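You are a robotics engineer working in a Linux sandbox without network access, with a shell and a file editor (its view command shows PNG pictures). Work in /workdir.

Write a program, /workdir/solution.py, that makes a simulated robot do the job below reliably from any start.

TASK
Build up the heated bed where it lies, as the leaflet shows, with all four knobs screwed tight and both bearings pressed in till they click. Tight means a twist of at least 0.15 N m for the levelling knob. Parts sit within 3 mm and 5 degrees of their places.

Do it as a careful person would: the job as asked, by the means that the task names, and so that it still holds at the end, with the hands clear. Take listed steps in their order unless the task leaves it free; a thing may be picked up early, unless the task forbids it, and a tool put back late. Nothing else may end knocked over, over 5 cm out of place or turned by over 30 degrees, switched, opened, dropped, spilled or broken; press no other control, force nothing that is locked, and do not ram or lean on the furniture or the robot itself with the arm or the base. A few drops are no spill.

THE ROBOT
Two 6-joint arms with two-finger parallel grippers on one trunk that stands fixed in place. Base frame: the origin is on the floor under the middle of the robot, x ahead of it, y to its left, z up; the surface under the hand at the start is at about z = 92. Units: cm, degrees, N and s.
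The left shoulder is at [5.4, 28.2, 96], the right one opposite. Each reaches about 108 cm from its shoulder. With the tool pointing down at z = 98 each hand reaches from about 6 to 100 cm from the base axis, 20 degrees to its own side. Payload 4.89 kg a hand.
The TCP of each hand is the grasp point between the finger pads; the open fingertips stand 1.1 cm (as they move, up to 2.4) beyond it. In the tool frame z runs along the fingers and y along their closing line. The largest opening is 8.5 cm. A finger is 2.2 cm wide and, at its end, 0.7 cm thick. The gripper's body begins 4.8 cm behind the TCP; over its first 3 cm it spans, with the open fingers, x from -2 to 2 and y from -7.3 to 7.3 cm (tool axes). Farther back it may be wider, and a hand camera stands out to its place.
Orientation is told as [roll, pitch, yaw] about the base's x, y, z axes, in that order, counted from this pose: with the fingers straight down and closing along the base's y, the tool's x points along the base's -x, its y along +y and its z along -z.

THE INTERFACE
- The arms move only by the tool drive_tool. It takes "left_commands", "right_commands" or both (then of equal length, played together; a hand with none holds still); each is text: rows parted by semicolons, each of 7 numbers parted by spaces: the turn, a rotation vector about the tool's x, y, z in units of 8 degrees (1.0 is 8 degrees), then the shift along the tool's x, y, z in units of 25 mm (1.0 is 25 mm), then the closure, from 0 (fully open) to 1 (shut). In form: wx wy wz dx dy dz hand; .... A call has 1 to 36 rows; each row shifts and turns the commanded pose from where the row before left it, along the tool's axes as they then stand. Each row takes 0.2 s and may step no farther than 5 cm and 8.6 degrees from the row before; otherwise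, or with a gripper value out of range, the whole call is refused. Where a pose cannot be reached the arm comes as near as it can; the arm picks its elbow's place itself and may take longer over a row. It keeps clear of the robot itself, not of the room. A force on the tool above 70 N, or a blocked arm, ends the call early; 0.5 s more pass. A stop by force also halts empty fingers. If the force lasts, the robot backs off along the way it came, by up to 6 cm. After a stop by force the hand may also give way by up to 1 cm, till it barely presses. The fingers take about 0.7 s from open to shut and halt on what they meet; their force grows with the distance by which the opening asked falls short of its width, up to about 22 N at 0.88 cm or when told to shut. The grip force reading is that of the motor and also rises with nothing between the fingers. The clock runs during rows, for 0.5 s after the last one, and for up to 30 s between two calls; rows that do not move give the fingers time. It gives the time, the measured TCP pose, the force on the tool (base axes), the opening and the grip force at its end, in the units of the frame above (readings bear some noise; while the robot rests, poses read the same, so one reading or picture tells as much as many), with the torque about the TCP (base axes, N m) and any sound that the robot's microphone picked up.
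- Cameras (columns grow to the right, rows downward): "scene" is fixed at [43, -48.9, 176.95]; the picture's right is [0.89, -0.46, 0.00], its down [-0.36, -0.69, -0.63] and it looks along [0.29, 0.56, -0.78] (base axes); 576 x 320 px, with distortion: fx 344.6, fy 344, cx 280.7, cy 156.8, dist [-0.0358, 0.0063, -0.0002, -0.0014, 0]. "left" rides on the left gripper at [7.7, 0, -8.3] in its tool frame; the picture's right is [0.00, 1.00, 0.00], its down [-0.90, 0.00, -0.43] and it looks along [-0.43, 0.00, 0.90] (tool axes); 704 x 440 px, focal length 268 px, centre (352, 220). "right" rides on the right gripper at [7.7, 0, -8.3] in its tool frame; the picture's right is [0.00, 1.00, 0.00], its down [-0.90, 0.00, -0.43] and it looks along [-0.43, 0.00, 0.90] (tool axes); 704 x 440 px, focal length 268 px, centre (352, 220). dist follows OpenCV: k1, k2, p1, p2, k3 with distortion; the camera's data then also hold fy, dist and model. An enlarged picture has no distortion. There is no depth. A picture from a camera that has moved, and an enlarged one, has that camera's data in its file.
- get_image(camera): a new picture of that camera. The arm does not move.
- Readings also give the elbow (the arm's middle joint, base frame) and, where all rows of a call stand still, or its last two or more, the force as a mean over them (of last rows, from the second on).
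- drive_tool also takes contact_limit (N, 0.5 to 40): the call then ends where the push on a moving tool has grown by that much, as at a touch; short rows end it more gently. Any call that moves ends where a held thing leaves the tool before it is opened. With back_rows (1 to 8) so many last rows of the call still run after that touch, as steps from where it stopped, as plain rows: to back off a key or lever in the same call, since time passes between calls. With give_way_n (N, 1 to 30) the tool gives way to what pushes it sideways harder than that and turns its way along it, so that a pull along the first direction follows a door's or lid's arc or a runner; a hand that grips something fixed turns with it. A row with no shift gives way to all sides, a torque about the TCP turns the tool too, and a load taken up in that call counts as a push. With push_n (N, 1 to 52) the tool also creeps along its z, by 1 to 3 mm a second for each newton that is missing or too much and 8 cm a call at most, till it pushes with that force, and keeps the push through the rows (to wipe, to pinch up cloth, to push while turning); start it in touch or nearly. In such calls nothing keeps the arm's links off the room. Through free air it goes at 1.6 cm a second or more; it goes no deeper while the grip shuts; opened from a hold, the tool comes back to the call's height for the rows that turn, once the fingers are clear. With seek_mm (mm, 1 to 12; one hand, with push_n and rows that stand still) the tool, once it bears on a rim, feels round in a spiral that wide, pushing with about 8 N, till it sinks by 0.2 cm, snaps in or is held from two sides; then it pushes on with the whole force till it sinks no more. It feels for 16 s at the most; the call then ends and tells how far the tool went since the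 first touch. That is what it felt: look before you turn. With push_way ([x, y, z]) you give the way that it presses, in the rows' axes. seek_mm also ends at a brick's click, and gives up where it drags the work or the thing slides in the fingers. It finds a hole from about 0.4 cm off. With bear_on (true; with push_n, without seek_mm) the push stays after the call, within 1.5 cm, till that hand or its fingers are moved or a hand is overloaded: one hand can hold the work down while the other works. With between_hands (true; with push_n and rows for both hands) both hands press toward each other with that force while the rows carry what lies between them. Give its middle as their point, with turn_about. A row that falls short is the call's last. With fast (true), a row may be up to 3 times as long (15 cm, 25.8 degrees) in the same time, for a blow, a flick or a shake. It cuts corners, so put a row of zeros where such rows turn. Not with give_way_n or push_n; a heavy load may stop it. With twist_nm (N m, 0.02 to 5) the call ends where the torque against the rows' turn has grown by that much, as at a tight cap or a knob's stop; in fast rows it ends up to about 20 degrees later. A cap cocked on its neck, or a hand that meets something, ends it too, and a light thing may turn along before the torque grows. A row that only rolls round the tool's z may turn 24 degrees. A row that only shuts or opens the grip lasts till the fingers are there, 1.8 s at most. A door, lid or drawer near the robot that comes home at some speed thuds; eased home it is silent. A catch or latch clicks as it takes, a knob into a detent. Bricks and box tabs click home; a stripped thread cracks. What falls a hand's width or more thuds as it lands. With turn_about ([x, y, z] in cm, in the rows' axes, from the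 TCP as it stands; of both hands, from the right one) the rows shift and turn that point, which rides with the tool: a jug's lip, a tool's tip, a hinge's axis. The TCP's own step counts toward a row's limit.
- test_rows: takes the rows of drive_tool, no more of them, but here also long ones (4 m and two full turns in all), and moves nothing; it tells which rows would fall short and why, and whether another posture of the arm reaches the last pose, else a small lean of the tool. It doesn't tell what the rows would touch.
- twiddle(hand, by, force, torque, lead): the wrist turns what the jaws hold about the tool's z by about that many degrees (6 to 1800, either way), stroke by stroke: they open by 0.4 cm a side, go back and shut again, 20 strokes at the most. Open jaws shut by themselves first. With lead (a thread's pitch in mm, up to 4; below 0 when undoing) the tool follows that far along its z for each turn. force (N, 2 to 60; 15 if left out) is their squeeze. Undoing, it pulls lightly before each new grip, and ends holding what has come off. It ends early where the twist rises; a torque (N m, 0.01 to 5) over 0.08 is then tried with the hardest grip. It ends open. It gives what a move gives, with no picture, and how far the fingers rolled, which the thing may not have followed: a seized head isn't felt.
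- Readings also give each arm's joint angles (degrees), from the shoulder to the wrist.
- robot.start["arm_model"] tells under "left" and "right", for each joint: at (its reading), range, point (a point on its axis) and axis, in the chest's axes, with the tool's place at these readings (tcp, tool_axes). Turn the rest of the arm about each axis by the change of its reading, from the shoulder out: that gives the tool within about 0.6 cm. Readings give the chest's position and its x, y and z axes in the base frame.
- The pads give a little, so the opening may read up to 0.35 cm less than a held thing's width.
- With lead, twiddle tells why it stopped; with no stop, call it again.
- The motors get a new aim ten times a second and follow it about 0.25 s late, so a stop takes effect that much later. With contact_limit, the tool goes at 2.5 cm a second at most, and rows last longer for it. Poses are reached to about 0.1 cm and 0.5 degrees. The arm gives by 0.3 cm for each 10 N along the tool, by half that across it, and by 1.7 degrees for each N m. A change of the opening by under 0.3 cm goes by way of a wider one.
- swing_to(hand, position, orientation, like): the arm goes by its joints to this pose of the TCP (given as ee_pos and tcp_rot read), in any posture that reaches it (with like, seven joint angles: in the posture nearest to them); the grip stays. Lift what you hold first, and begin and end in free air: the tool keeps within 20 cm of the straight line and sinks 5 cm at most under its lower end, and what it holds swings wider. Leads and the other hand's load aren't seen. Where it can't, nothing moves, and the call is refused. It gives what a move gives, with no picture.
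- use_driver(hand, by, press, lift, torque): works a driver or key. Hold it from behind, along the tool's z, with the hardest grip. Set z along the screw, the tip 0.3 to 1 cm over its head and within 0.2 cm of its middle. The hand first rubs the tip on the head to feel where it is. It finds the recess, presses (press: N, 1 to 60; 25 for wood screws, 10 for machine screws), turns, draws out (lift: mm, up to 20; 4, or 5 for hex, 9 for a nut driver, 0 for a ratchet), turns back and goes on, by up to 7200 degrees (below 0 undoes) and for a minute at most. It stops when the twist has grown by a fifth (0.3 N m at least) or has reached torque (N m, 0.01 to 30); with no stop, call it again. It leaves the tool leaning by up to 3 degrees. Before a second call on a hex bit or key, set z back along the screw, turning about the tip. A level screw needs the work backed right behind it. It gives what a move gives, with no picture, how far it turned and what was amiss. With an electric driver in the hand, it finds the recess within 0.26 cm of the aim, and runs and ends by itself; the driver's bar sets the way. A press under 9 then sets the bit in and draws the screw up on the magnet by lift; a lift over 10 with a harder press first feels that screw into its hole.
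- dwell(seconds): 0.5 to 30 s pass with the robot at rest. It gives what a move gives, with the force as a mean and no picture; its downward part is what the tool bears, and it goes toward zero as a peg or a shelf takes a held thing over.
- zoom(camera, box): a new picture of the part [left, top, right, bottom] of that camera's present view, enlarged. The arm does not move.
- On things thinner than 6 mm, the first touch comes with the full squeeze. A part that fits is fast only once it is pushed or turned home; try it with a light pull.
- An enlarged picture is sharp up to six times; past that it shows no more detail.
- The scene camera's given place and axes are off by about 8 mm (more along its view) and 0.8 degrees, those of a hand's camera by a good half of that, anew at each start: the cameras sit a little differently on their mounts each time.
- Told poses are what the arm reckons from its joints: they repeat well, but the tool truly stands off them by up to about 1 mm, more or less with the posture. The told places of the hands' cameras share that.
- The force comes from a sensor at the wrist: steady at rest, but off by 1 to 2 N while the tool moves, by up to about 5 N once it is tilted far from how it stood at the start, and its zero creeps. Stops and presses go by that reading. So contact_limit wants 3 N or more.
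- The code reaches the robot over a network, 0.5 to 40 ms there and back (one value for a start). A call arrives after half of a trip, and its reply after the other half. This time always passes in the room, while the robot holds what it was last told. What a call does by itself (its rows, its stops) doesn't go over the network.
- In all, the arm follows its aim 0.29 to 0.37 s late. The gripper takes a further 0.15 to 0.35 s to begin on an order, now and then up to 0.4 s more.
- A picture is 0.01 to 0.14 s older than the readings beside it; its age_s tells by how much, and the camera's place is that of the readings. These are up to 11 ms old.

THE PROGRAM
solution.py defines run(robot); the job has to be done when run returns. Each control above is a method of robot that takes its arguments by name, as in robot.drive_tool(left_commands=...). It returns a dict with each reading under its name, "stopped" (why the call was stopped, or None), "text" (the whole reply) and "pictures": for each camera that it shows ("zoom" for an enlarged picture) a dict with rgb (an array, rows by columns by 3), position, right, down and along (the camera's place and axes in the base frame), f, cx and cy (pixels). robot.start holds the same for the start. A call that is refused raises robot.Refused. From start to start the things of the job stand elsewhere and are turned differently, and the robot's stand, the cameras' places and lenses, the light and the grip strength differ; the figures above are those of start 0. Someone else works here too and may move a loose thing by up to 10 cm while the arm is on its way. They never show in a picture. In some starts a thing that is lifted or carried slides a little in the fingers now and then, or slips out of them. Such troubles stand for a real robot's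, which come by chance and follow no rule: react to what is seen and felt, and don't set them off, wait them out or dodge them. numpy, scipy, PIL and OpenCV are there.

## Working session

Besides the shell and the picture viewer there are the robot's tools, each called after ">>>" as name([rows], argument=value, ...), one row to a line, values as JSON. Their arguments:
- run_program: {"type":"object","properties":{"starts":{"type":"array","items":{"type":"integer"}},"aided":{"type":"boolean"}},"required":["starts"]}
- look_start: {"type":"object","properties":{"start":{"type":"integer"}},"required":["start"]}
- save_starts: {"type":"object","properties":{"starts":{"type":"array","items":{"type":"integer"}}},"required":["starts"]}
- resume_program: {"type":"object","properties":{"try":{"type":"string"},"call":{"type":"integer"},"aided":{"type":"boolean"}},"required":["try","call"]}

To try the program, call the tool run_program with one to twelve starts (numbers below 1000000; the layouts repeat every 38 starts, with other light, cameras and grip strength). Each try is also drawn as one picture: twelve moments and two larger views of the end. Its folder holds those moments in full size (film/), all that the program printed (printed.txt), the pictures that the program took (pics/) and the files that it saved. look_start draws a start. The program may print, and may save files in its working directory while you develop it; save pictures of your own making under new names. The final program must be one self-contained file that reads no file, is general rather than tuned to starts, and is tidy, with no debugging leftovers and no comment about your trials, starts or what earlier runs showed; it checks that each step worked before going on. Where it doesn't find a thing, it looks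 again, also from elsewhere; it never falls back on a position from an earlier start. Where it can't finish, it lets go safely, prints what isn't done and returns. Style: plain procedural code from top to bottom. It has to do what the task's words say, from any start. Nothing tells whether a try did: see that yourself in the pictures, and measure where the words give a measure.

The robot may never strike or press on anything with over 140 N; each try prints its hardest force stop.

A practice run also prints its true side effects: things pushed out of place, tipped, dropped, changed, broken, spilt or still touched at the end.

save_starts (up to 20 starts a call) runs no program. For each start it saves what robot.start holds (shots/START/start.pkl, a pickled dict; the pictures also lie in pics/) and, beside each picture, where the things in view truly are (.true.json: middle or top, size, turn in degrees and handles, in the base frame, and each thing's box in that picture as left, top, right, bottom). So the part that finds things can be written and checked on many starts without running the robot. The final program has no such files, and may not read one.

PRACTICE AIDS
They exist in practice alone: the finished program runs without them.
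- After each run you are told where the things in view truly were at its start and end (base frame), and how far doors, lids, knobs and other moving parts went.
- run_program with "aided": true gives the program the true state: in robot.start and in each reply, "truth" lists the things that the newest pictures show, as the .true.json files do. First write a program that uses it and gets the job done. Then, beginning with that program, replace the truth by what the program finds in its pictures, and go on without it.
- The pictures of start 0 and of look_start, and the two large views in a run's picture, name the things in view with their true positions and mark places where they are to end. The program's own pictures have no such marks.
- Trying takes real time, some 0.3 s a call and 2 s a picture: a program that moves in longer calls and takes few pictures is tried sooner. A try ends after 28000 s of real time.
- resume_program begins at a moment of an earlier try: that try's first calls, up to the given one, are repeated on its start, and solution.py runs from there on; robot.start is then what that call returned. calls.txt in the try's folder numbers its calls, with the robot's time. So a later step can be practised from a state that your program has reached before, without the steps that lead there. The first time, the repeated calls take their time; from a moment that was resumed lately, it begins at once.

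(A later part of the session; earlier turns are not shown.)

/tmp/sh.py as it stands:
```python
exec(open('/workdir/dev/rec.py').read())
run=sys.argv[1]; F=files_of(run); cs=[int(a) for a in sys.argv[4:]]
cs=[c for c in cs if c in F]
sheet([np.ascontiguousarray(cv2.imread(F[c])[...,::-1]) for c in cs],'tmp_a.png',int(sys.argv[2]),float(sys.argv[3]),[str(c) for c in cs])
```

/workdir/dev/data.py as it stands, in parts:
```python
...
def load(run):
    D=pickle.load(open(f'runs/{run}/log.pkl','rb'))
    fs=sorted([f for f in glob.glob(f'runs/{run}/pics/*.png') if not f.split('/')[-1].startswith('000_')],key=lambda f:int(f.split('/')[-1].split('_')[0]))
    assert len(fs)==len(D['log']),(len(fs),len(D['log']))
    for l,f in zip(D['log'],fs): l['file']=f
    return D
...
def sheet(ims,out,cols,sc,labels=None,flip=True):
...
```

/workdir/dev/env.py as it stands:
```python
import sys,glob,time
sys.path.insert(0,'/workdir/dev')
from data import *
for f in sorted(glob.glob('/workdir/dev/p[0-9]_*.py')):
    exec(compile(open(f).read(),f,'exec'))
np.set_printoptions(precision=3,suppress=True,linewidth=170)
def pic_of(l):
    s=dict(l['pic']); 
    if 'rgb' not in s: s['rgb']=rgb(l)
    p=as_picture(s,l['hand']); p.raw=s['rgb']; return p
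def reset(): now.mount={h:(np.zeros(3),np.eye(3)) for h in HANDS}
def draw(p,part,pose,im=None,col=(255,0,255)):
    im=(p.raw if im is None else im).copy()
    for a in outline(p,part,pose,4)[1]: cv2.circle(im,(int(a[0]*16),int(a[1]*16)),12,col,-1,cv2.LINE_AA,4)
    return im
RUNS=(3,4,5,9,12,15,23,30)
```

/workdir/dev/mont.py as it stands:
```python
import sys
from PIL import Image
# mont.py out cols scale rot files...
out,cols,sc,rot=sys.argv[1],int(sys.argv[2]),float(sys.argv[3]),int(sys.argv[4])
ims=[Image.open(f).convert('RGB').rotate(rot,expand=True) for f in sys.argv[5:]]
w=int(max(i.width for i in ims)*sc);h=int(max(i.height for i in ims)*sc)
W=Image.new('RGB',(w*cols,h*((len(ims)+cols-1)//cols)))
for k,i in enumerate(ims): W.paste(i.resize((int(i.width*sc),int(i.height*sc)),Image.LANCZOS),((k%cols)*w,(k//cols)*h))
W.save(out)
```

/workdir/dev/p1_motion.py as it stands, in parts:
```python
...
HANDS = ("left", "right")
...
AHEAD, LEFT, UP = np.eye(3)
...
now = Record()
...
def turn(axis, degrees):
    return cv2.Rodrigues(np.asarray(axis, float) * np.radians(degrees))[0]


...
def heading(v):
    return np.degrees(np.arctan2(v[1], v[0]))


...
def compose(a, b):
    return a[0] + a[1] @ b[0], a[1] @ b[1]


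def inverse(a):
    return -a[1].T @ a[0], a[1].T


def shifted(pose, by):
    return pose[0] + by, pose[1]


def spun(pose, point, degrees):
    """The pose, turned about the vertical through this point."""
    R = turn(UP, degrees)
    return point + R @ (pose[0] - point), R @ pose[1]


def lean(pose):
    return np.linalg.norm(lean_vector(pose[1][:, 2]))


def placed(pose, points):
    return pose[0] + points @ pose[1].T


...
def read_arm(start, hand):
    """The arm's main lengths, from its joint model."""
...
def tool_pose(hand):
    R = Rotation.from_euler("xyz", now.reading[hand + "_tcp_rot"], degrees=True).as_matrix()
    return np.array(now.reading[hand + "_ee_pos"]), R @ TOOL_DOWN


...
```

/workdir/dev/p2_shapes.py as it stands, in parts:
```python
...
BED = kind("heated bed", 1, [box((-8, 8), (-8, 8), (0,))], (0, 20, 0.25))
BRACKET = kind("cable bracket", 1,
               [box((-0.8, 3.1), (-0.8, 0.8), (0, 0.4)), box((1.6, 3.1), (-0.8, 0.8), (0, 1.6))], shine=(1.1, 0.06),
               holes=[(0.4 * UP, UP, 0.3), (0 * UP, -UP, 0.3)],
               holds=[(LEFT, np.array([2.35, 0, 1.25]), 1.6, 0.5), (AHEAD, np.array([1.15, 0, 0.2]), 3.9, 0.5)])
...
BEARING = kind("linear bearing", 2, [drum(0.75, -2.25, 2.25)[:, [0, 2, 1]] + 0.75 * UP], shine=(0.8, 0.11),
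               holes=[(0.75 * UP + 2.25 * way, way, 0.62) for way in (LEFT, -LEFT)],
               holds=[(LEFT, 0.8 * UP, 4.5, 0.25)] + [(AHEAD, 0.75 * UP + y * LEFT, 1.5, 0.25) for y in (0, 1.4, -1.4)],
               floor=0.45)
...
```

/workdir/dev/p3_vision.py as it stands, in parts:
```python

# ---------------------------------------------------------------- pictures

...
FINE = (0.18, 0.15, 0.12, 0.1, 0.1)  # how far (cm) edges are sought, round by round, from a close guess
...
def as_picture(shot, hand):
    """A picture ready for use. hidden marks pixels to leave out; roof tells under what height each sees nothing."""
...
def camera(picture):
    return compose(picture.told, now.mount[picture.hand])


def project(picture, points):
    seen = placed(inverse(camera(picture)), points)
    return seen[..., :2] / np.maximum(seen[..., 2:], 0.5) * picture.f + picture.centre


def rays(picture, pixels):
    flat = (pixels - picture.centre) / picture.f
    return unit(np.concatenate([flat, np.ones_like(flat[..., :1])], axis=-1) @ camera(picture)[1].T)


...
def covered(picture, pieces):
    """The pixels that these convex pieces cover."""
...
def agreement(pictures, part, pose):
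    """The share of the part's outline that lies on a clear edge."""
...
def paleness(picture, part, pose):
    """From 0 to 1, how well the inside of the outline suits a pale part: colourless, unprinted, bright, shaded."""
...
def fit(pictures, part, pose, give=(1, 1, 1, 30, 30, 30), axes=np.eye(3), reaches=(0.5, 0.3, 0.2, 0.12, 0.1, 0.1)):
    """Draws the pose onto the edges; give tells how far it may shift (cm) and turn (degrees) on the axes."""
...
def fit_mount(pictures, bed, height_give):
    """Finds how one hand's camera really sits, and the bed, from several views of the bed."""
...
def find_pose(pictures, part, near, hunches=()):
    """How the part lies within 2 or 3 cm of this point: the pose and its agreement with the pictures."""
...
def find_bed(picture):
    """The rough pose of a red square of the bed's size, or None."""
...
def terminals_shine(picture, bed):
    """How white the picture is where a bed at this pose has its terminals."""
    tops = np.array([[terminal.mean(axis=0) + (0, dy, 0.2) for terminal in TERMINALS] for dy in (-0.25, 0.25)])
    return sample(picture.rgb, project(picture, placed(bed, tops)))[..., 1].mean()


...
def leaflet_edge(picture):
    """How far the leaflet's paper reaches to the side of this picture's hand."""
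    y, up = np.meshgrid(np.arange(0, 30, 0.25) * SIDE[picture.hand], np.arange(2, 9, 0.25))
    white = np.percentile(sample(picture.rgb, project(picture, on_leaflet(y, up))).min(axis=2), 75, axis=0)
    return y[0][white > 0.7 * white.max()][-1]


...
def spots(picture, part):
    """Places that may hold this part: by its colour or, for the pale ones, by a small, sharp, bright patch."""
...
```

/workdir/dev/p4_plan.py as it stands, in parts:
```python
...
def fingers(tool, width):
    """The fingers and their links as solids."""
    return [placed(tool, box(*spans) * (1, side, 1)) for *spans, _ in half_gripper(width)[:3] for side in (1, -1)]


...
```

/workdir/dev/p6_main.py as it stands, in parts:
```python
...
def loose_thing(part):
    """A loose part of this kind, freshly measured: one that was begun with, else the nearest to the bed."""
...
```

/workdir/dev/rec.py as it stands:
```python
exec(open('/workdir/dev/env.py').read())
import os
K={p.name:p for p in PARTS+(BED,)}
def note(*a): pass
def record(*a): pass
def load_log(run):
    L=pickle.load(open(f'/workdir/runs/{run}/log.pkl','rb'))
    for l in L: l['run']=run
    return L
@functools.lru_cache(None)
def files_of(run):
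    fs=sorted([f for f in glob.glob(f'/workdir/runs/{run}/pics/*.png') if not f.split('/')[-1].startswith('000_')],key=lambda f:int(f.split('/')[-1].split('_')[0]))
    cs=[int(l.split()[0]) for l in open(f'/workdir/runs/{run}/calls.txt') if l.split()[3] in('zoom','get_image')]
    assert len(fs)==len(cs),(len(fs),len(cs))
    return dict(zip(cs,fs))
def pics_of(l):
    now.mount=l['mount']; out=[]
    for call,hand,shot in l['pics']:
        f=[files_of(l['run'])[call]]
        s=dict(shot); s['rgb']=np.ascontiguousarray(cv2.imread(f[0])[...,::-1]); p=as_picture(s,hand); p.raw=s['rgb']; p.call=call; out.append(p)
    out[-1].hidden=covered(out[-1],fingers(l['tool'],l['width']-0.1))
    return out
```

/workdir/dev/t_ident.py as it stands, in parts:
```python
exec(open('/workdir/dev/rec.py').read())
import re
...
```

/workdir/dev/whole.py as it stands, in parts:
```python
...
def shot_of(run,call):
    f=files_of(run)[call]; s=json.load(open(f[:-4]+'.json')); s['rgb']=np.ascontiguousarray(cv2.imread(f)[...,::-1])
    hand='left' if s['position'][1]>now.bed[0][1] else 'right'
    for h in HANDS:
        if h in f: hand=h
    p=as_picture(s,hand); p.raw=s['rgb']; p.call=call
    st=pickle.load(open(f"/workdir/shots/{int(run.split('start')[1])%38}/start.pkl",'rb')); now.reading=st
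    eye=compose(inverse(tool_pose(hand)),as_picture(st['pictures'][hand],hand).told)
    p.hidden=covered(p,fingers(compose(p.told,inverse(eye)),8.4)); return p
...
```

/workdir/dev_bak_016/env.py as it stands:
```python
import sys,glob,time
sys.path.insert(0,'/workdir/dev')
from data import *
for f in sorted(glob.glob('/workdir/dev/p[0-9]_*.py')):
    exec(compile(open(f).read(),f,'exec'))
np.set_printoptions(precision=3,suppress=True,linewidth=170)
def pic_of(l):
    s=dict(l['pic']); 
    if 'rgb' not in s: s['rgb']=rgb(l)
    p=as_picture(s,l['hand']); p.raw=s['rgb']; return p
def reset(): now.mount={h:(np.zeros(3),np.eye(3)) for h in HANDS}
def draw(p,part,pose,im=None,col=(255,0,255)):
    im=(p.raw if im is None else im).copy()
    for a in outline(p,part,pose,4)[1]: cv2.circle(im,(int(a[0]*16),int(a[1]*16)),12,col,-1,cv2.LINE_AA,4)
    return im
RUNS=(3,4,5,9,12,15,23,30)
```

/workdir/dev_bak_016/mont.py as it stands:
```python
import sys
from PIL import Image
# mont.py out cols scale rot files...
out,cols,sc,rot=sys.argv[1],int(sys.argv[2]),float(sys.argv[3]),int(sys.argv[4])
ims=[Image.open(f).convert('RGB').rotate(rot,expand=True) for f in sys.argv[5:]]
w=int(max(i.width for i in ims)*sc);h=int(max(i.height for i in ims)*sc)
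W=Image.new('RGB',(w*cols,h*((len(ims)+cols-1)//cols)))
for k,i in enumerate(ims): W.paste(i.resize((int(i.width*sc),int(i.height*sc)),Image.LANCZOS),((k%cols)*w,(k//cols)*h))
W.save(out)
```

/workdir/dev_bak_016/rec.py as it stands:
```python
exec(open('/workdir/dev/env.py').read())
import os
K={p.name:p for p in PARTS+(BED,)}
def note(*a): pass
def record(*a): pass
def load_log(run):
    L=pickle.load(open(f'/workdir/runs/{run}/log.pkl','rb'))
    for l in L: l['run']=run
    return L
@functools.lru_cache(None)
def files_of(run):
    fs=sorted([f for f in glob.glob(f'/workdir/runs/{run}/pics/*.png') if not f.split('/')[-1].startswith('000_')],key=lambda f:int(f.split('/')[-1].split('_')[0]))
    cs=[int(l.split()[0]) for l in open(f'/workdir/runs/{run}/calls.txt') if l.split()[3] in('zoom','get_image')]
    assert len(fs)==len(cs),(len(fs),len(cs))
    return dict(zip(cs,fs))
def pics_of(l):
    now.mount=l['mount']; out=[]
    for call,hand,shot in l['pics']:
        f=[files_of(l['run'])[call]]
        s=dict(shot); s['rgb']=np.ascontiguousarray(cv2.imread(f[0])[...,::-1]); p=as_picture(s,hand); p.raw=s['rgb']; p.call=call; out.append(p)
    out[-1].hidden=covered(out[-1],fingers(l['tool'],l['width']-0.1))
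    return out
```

View /workdir/tmp_a.png

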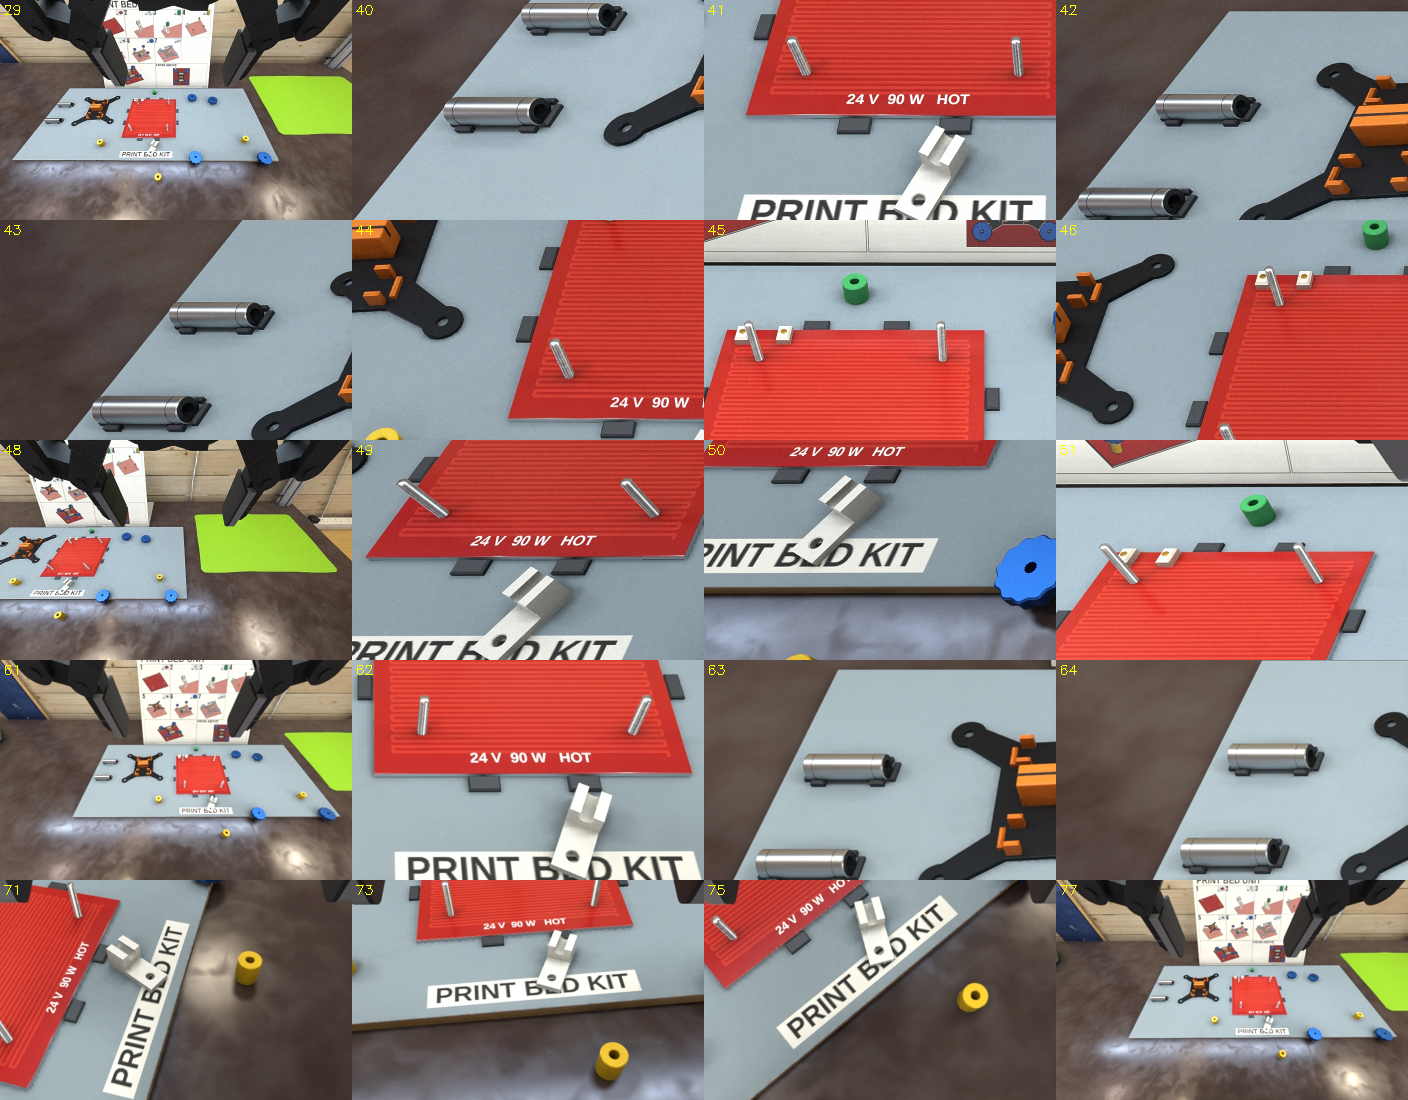

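```bash
cd /workdir; cat > dev/replay.py <<'E'
# offline calibration of a final-build run from its pictures
exec(open('/workdir/dev/rec.py').read())
import json
def raw_shot(run,call,hand):
    f=files_of(run)[call]; s=json.load(open(f[:-4]+'.json')); s['rgb']=np.ascontiguousarray(cv2.imread(f)[...,::-1])
    p=as_picture(s,hand); p.raw=s['rgb']; p.call=call
    p.hidden=covered(p,fingers(compose(p.told,inverse(now.eye[hand])),8.4)); return p
def hands_of(run):
    """call -> hand, from the last whole picture's file name"""
    out={}; h=None
    for c,f in files_of(run).items():
        for k in HANDS:
            if k in f.split('/')[-1]: h=k
        out[c]=h
    return out
def setup(run):
    st=pickle.load(open(f"/workdir/shots/{int(run.split('start')[1])%38}/start.pkl",'rb')); now.reading=st
    now.arm={h:read_arm(st,h) for h in HANDS}; now.eye={h:compose(inverse(tool_pose(h)),as_picture(st['pictures'][h],h).told) for h in HANDS}
    now.things,now.doubted,now.dropped_at,now.held=[],[],None,None; reset(); now.leaflet={}
    F=files_of(run); cs=list(F); H=hands_of(run); whole=[c for c in cs if 'zoom' not in F[c]]
    bed=find_bed(raw_shot(run,cs[0],H[cs[0]])); p=raw_shot(run,cs[1],H[cs[1]])
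    bed=fit([p],BED,bed,(2,2,.01,.01,.01,10),reaches=(1.5,1,.5,.3,.2,.1))
    now.bed=max([spun(bed,bed[0],y) for y in (0,90,180,270)],key=lambda q:terminals_shine(p,q))
    V={}
    for w in whole[1:3]:
        i=cs.index(w); V[H[w]]=[raw_shot(run,c,H[w]) for c in cs[i+1:i+6]]+[raw_shot(run,w,H[w])]
    off=np.mean([fit_mount(V[h][:-1],now.bed,5)[0][2] for h in HANDS])-now.bed[0][2]
    level=shifted(now.bed,(off-np.clip(off,-.2,.2))*UP)
    for h in HANDS:
        now.bed=fit_mount(V[h][:-1],level,.001); now.leaflet[h]=leaflet_edge(V[h][-1])
    return H
E
cat > /tmp/t4.py <<'E'
exec(open('/workdir/dev/replay.py').read())
run='019_start125'; H=setup(run); print(now.bed[0],now.mount)
R=turn(UP,-115+90); true=(np.array([57.9,-1.7,93.7])-R@BRACKET.middle,R)
for c in (29,48,61,77,87):
    print(c,[tuple(s[:2].round(1)) for s in spots(raw_shot(run,c,H[c]),BEARING)])
ims=[];L=[]
for c in (41,49,50,62,71,73,75):
    p=raw_shot(run,c,H[c]); spot=camera(p)[0]; w=rays(p,np.array(p.rgb.shape[1::-1])/2.); spot=spot+w*(now.bed[0][2]+.3-spot[2])/w[2]
    pose,score=find_pose([p],BRACKET,spot); tp=fit([p],BRACKET,true,reaches=FINE); q,s2=find_pose([p],BRACKET,placed(true,BRACKET.middle))
    print(c,spot.round(1),placed(pose,BRACKET.middle),round(lean(pose)),round(score,2),'true: agr %.2f pale %.2f'%(agreement([p],BRACKET,tp),paleness(p,BRACKET,tp)),'from near',placed(q,BRACKET.middle),round(lean(q)),round(s2,2))
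    ims.append(draw(p,BRACKET,pose,draw(p,BRACKET,tp,None,(0,255,0)))); L.append(f'{c} {score:.2f}')
sheet(ims,'tmp_a.png',3,.7,L)
E
python /tmp/t4.py
```

```text
[69.238 -0.07  93.203] {'left': (array([ 0.304, -0.453,  0.208]), array([[ 1.   , -0.   , -0.006],
       [ 0.   ,  1.   ,  0.   ],
       [ 0.006, -0.   ,  1.   ]])), 'right': (array([-0.169,  0.016, -0.002]), array([[ 1.   ,  0.002,  0.003],
       [-0.002,  1.   ,  0.005],
       [-0.003, -0.005,  1.   ]]))}
29 [(np.float64(61.8), np.float64(-2.2)), (np.float64(67.4), np.float64(29.8)), (np.float64(61.6), np.float64(1.4)), (np.float64(74.2), np.float64(29.6)), (np.float64(79.2), np.float64(0.2)), (np.float64(67.8), np.float64(33.4)), (np.float64(57.6), np.float64(12.6)), (np.float64(76.6), np.float64(17.0)), (np.float64(51.0), np.float64(-4.0)), (np.float64(73.2), np.float64(33.2))]
48 [(np.float64(51.0), np.float64(-4.4)), (np.float64(61.6), np.float64(-0.2)), (np.float64(58.0), np.float64(12.4)), (np.float64(79.4), np.float64(0.0)), (np.float64(58.8), np.float64(-2.4)), (np.float64(66.6), np.float64(11.4)), (np.float64(65.0), np.float64(-8.6)), (np.float64(53.0), np.float64(-13.2)), (np.float64(69.8), np.float64(-8.6)), (np.float64(67.6), np.float64(7.8))]
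61 [(np.float64(61.6), np.float64(-2.0)), (np.float64(59.8), np.float64(-28.2)), (np.float64(67.4), np.float64(29.6)), (np.float64(67.4), np.float64(33.6)), (np.float64(51.0), np.float64(-3.8)), (np.float64(61.4), np.float64(1.6)), (np.float64(74.2), np.float64(29.4)), (np.float64(55.0), np.float64(-15.6)), (np.float64(79.4), np.float64(0.4)), (np.float64(73.4), np.float64(33.4))]
77 [(np.float64(61.6), np.float64(-2.0)), (np.float64(59.8), np.float64(-28.2)), (np.float64(67.4), np.float64(29.6)), (np.float64(61.4), np.float64(1.6)), (np.float64(51.0), np.float64(-3.8)), (np.float64(67.4), np.float64(33.6)), (np.float64(74.2), np.float64(29.4)), (np.float64(79.2), np.float64(0.4)), (np.float64(73.4), np.float64(33.6)), (np.float64(55.0), np.float64(-15.6))]
87 [(np.float64(67.2), np.float64(29.4)), (np.float64(79.6), np.float64(0.4)), (np.float64(67.6), np.float64(33.6)), (np.float64(74.0), np.float64(29.4)), (np.float64(73.6), np.float64(33.6)), (np.float64(77.4), np.float64(-16.4)), (np.float64(59.8), np.float64(-2.4)), (np.float64(73.0), np.float64(-8.0)), (np.float64(57.8), np.float64(12.8)), (np.float64(80.4), np.float64(-14.4))]
41 [61.4  1.2 93.5] [57.811 -1.782 93.808] 1 0.83 true: agr 0.81 pale 1.00 from near [57.8   -1.787 93.831] 1 0.83
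49 [61.4 -0.2 93.5] [59.193 -1.844 92.519] 152 0.85 true: agr 0.90 pale 1.00 from near [57.705 -1.895 93.92 ] 2 0.9
50 [56.3 -4.8 93.5] [57.59  -2.126 94.197] 5 0.88 true: agr 0.90 pale 1.00 from near [57.737 -1.852 93.879] 1 0.9
62 [61.4  0.3 93.5] [57.738 -1.576 94.235] 3 0.93 true: agr 0.93 pale 1.00 from near [57.632 -1.506 94.464] 4 0.94
71 [55.  -0.4 93.5] [57.464 -1.055 94.877] 90 0.49 true: agr 0.76 pale 1.00 from near [57.89  -1.456 93.981] 1 0.77
73 [55.9  0.5 93.5] [56.439 -1.076 93.351] 155 0.76 true: agr 0.83 pale 1.00 from near [57.794 -1.61  93.916] 1 0.82
75 [54.9  0.5 93.5] [57.142 -1.185 94.235] 89 0.66 true: agr 0.82 pale 1.00 from near [57.906 -1.588 94.195] 6 0.82
```

View /workdir/tmp_a.png

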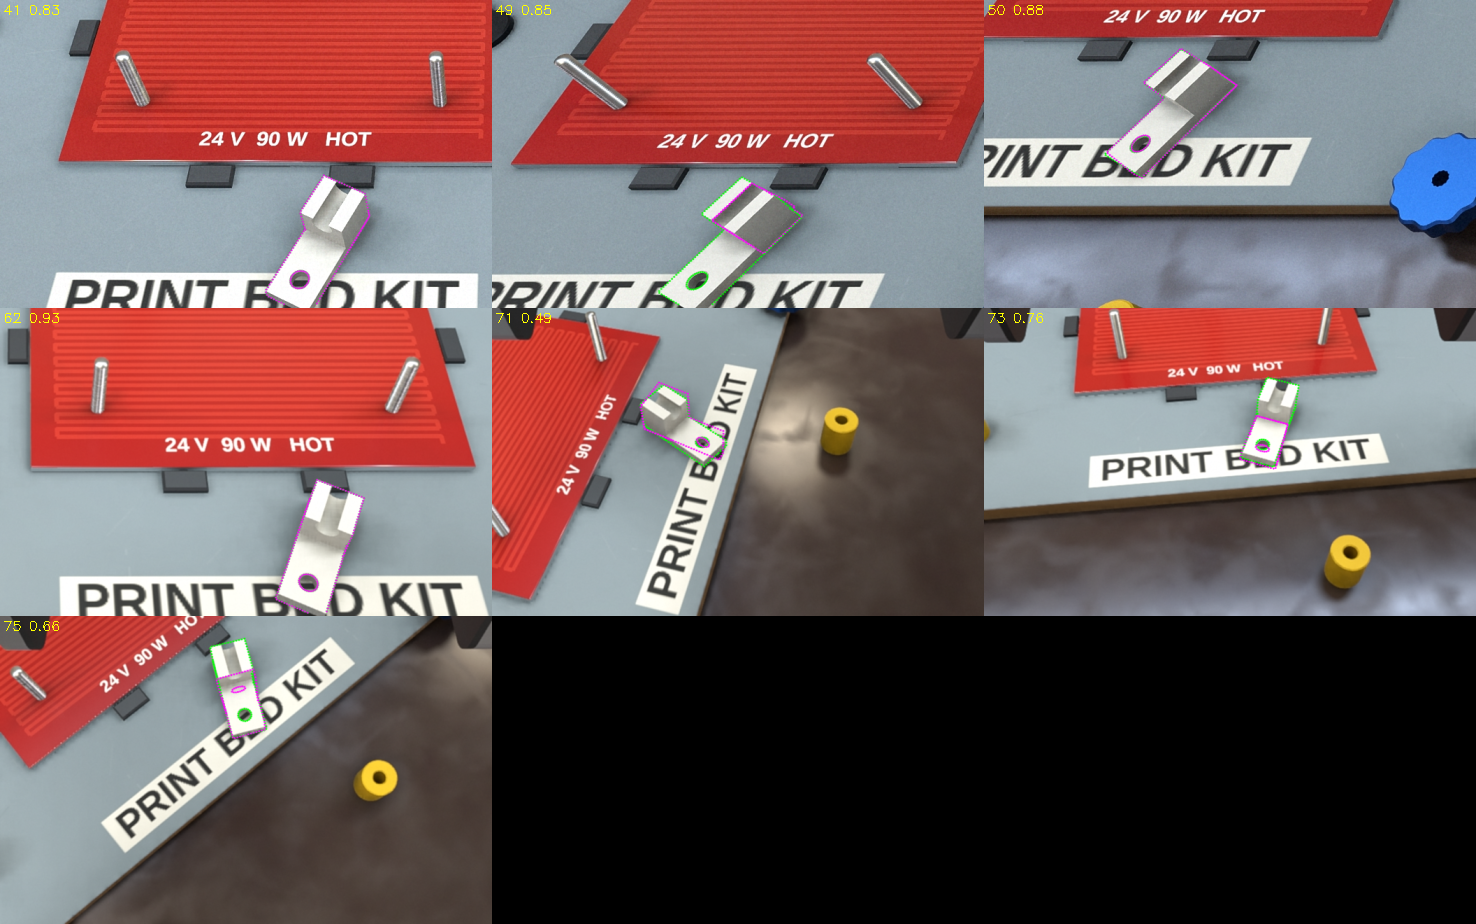

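```bash
cd /workdir; cat >> dev/replay.py <<'E'
def stub(run,H,first):
    """make look() return the recorded pictures from this call on"""
    global look,travel,use,view,note,record
    Q=[c for c in files_of(run) if c>=first]
    def look(point=None,size=None):
        c=Q.pop(0); p=raw_shot(run,c,H[c]); now.hand=H[c]; now.call=c
        if (point is None)!=('zoom' not in files_of(run)[c]): raise SystemExit(f'diverged at {c}')
        if point is not None: p.off=project(p,point)-np.array(p.rgb.shape[1::-1])/2
        return p
    travel=use=view=lambda *a,**k:None
    def note(*a): print('  ',*a)
    def record(tag,pictures,part,pose,score,ref=None):
        print(now.call,tag,part.name[:8],round(score,2),placed(pose,part.middle).round(1),round(lean(pose)),round(heading(pose[1][:,0])),'off',pictures[-1].off.round())
    now.hand=H[Q[0]]
E
cat > /tmp/t5.py <<'E'
exec(open('/workdir/dev/replay.py').read())
run='019_start125'; H=setup(run); stub(run,H,29)
try: loose_thing(BRACKET)
except Trouble as t: print(t)
E
python /tmp/t5.py
```

```text
30 identify carriage 0.8 [72.3 19.1 93.8] 0 4 off [4. 5.]
31 identify levellin 0.91 [ 54.9 -30.7  93.9] 3 -79 off [7. 5.]
32 identify levellin 0.91 [ 77.2 -13.9  93.8] 3 -14 off [7. 7.]
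33 identify levellin 0.94 [ 75.9 -21.2  93.7] 2 -36 off [5. 7.]
34 identify levellin 0.88 [ 55.1 -13.2  93.7] 2 -88 off [6. 8.]
35 identify long spa 0.97 [ 60.6 -27.8  93.4] 1 136 off [7. 8.]
36 identify long spa 0.97 [59.3 13.  93.4] 1 -131 off [6. 7.]
37 identify long spa 0.96 [50.6 -3.9 92.7] 0 160 off [5. 7.]
38 identify short sp 0.97 [81.3  0.4 92.9] 1 -167 off [6. 7.]
39 identify linear b 0.51 [60.4 -0.8 93.6] 1 140 off [8. 9.]
40 identify linear b 0.82 [67.  30.9 93.7] 1 -1 off [4. 6.]
41 identify linear b 0.62 [58.2 -1.8 92.9] 14 70 off [6. 9.]
42 identify linear b 0.81 [73.8 30.7 93.9] 1 -1 off [4. 8.]
43 identify cable br 0.0 [55.7 -5.2 92.3] 0 0 off [-1142.  -475.]
44 identify cable br 0.0 [64.2  7.4 91.7] 155 168 off [6. 9.]
45 identify cable br 0.24 [78.2  1.  96.1] 92 94 off [5. 7.]
46 identify cable br 0.01 [75.5  6.6 93.4] 151 14 off [7. 7.]
49 identify cable br 0.85 [59.2 -1.9 92.5] 152 62 off [-3.  7.]
   survey car[72 19]0.80 lev[ 55 -31]0.91 lev[ 77 -14]0.91 lev[ 76 -21]0.94 lev[ 55 -13]0.88 lon[ 61 -28]0.97 lon[59 13]0.97 lon[51 -4]0.96 sho[81  0]0.97 lin[60 -1]0.51 lin[67 31]0.82 lin[58 -2]0.62 lin[74 31]0.81 cab[59 -2]0.85
51 examine cable br 0.2 [59.6 -1.1 91.8] 152 62 off [ 197. -554.]diverged at 52
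```

```bash
cd /workdir; cat > /tmp/t6.py <<'E'
exec(open('/workdir/dev/replay.py').read())
run='019_start125'; H=setup(run); F=files_of(run)
out=[]
for c in F:
    if c-1 in F or 'zoom' not in F[c] or c<60: continue
    p=raw_shot(run,c,H[c]); o=camera(p)[0]; w=rays(p,np.array(p.rgb.shape[1::-1])/2.); s=o+w*(93.6-o[2])/w[2]
    out.append(f'{c}:{s[0]:.0f},{s[1]:.0f}'+('*' if np.linalg.norm(o-s)<18 else ''))
print(' '.join(out))
E
python /tmp/t6.py
```

```text
71:55,-0 73:56,1 75:55,0 81:74,31 83:74,31 85:74,31 98:58,-2 100:58,-2 102:58,-2 154:56,-1 156:56,-1 158:56,-1 160:55,2 162:55,2 164:55,2 166:56,-5 168:55,-4 170:55,-5 172:55,4 174:55,4 176:55,4 178:56,-3 180:55,-2 182:55,-3 184:55,-5 186:56,-5 188:56,-5 191:74,30 193:74,31 195:74,30 246:58,-2 248:58,-2 250:55,2 252:55,2 254:55,2 256:56,-5 258:55,-4 260:55,-5 263:74,31 265:75,31 267:75,31 269:56,-4 271:56,-5 273:56,-5 275:56,5 277:57,6 279:56,6 375:59,-2 377:59,-2 379:59,-2 381:55,0 383:56,-0 385:56,0 387:56,-1* 390:55,-1 392:56,-1 394:56,-1 396:56,-0* 399:55,-1 401:56,-1 403:56,-1 406:56,-1* 414:55,-1 416:56,-1 427:62,-1 429:62,-1 479:58,-2 481:59,-1 483:55,2 485:55,2 487:55,2 489:55,-3 491:56,-2 493:55,-2 495:55,5 497:55,5 499:55,5 501:55,2 503:56,3 505:55,3 507:56,-3 509:55,-4 520:61,-1 522:61,-2 524:61,-2 535:60,2 537:60,2 546:61,-1 548:61,-2 550:61,-2 600:59,-1 602:58,-2 604:59,-2 616:61,-1 618:61,-2 620:61,-2 670:59,-1 672:58,-2 674:59,-2 685:55,1 687:56,0 689:55,1 739:58,-1 741:58,-2 743:58,-2 752:61,-1 754:61,-2 756:61,-2 806:59,-1 808:58,-2 810:59,-2 860:58,-2 862:59,-3 864:56,-1 866:56,-1 868:56,-1 870:56,-2 872:55,-1 874:55,1 876:55,1 878:55,1 880:55,-4 882:56,-5 885:55,3 887:57,4 889:55,4 940:58,-2 942:59,-2 944:56,-2 946:55,-1 948:55,1 950:55,1 952:55,1 955:55,3 957:57,4 959:56,-4 961:56,-5 963:56,-5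 965:57,-2 967:57,-3 969:57,-3 1033:59,-3 1035:60,-4 1037:58,-2 1039:58,-3 1041:63,-8 1043:62,-6 1093:59,-2 1095:58,-3 1097:59,-3 1108:61,-1 1110:61,-2 1112:61,-2 1162:59,-1 1164:58,-2 1166:59,-2 1168:57,-2 1170:59,-1 1172:57,-1 1174:56,-1 1176:56,-1 1178:56,-1 1189:59,2 1191:59,1 1193:59,1 1244:58,-1 1246:58,-2 1248:58,-2
```

```bash
cd /workdir; cat > /tmp/t7.py <<'E'
exec(open('/workdir/dev/replay.py').read())
run='019_start125'; H=setup(run)
rng=np.random.default_rng(0)
for c in (39,41):
    p=raw_shot(run,c,H[c]); o=camera(p)[0]; w=rays(p,np.array(p.rgb.shape[1::-1])/2.); s=o+w*(93.5-o[2])/w[2]
    for k in range(4):
        sp=s+rng.normal(0,.15,3)*(1,1,0)
        print(c,[(part.name[:5],round(sc,2),placed(q,part.middle).round(1).tolist()) for part in (BEARING,BRACKET) for q,sc in [find_pose([p],part,sp)]])
for cs in ((98,100),(98,100,102),(246,248),(375,377)):
    P=[raw_shot(run,c,H[c]) for c in cs]
    print(cs,[(part.name[:5],round(sc,2),placed(q,part.middle).round(1).tolist(),round(lean(q))) for part in (BEARING,BRACKET) for q,sc in [find_pose(P,part,np.array([58.2,-1.8,93.4]))]])
E
python /tmp/t7.py; for r in 117 122; do awk '$1>55 && $1<125 {printf "%s:%s%s ", $1, int($2), substr($4,1,1)}' runs/019_start$r/calls.txt; echo; done
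```

```text
39 [('linea', 0.51, [60.3, -0.8, 93.7]), ('cable', 0.82, [57.8, -1.8, 93.9])]
39 [('linea', 0.52, [60.4, -0.8, 93.7]), ('cable', 0.82, [57.8, -1.8, 93.8])]
39 [('linea', 0.51, [60.3, -0.8, 93.7]), ('cable', 0.53, [59.0, -1.2, 92.7])]
39 [('linea', 0.75, [57.5, -1.8, 93.8]), ('cable', 0.82, [57.8, -1.8, 93.8])]
41 [('linea', 0.62, [58.0, -1.8, 93.1]), ('cable', 0.83, [57.8, -1.8, 93.8])]
41 [('linea', 0.71, [57.9, -1.7, 93.1]), ('cable', 0.83, [57.8, -1.8, 93.8])]
41 [('linea', 0.69, [57.8, -1.8, 93.4]), ('cable', 0.83, [57.8, -1.8, 93.9])]
41 [('linea', 0.75, [57.1, -1.8, 94.1]), ('cable', 0.83, [57.8, -1.8, 93.8])]
(98, 100) [('linea', 0.49, [58.1, -1.8, 93.3], 2), ('cable', 0.8, [58.0, -1.6, 93.8], 1)]
(98, 100, 102) [('linea', 0.46, [58.1, -1.8, 93.3], 2), ('cable', 0.77, [58.0, -1.7, 93.7], 1)]
(246, 248) [('linea', 0.56, [58.0, -2.1, 93.9], 11), ('cable', 0.85, [57.9, -1.8, 93.7], 1)]
(375, 377) [('linea', 0.54, [58.0, -2.1, 94.0], 9), ('cable', 0.83, [57.9, -1.8, 93.8], 0)]
56:74d 57:75d 58:79d 59:80d 60:82d 61:85d 62:85z 63:89d 64:89z 65:93d 66:93z 67:100d 68:100z 69:101d 70:102d 71:103d 72:105d 73:106d 74:108d 75:112d 76:112z 77:112z 78:113d 79:117d 80:119d 81:121d 82:121z 83:125d 84:129d 85:129z 86:132d 87:132z 88:136d 89:141d 90:141z 91:142d 92:144d 93:145d 94:147d 95:148d 96:152d 97:152z 98:152z 99:153d 100:157d 101:159d 102:160d 103:160z 104:165d 105:165z 106:168d 107:168z 108:172d 109:172z 110:173d 111:174d 112:176d 113:177d 114:179d 115:181d 116:181z 117:181z 118:183d 119:186d 120:188d 121:189d 122:189z 123:194d 124:198d 
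56:83d 57:83z 58:86d 59:86z 60:90d 61:90g 62:90z 63:94d 64:94z 65:97d 66:98z 67:104d 68:104z 69:105d 70:106d 71:107d 72:109d 73:111d 74:112d 75:117d 76:117z 77:117z 78:118d 79:122d 80:124d 81:126d 82:126z 83:130d 84:130z 85:134d 86:134z 87:138d 88:138z 89:139d 90:140d 91:142d 92:143d 93:146d 94:146z 95:146z 96:148d 97:149d 98:152d 99:154d 100:156d 101:156z 102:160d 103:160z 104:163d 105:163z 106:167d 107:167z 108:168d 109:169d 110:171d 111:172d 112:174d 113:176d 114:176z 115:176z 116:178d 117:179d 118:180d 119:184d 120:185d 121:187d 122:187z 123:191d 124:196d 
```

```bash
cd /workdir; for r in 117 122; do awk '$1>36 && $1<66 {printf "%s:%s%s ", $1, int($2), substr($4,1,1)}' runs/019_start$r/calls.txt; echo; done; python /tmp/sh.py 019_start117 4 0.5 $(seq 43 68); cp tmp_a.png tmp_b.png;  python /tmp/sh.py 019_start122 4 0.5 $(seq 42 68); python dev/mont.py tmp_a.png 1 1 0 tmp_b.png tmp_a.png
```

```text
37:46z 38:46z 39:47z 40:48z 41:49z 42:52d 43:52g 44:52z 45:55d 46:59d 47:59z 48:62d 49:62z 50:67d 51:67z 52:68d 53:69d 54:70d 55:72d 56:74d 57:75d 58:79d 59:80d 60:82d 61:85d 62:85z 63:89d 64:89z 65:93d 
37:47z 38:47z 39:47z 40:48z 41:49z 42:50z 43:54d 44:57d 45:58z 46:61d 47:61z 48:68d 49:68z 50:69d 51:70d 52:71d 53:72d 54:74d 55:75d 56:83d 57:83z 58:86d 59:86z 60:90d 61:90g 62:90z 63:94d 64:94z 65:97d 
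```

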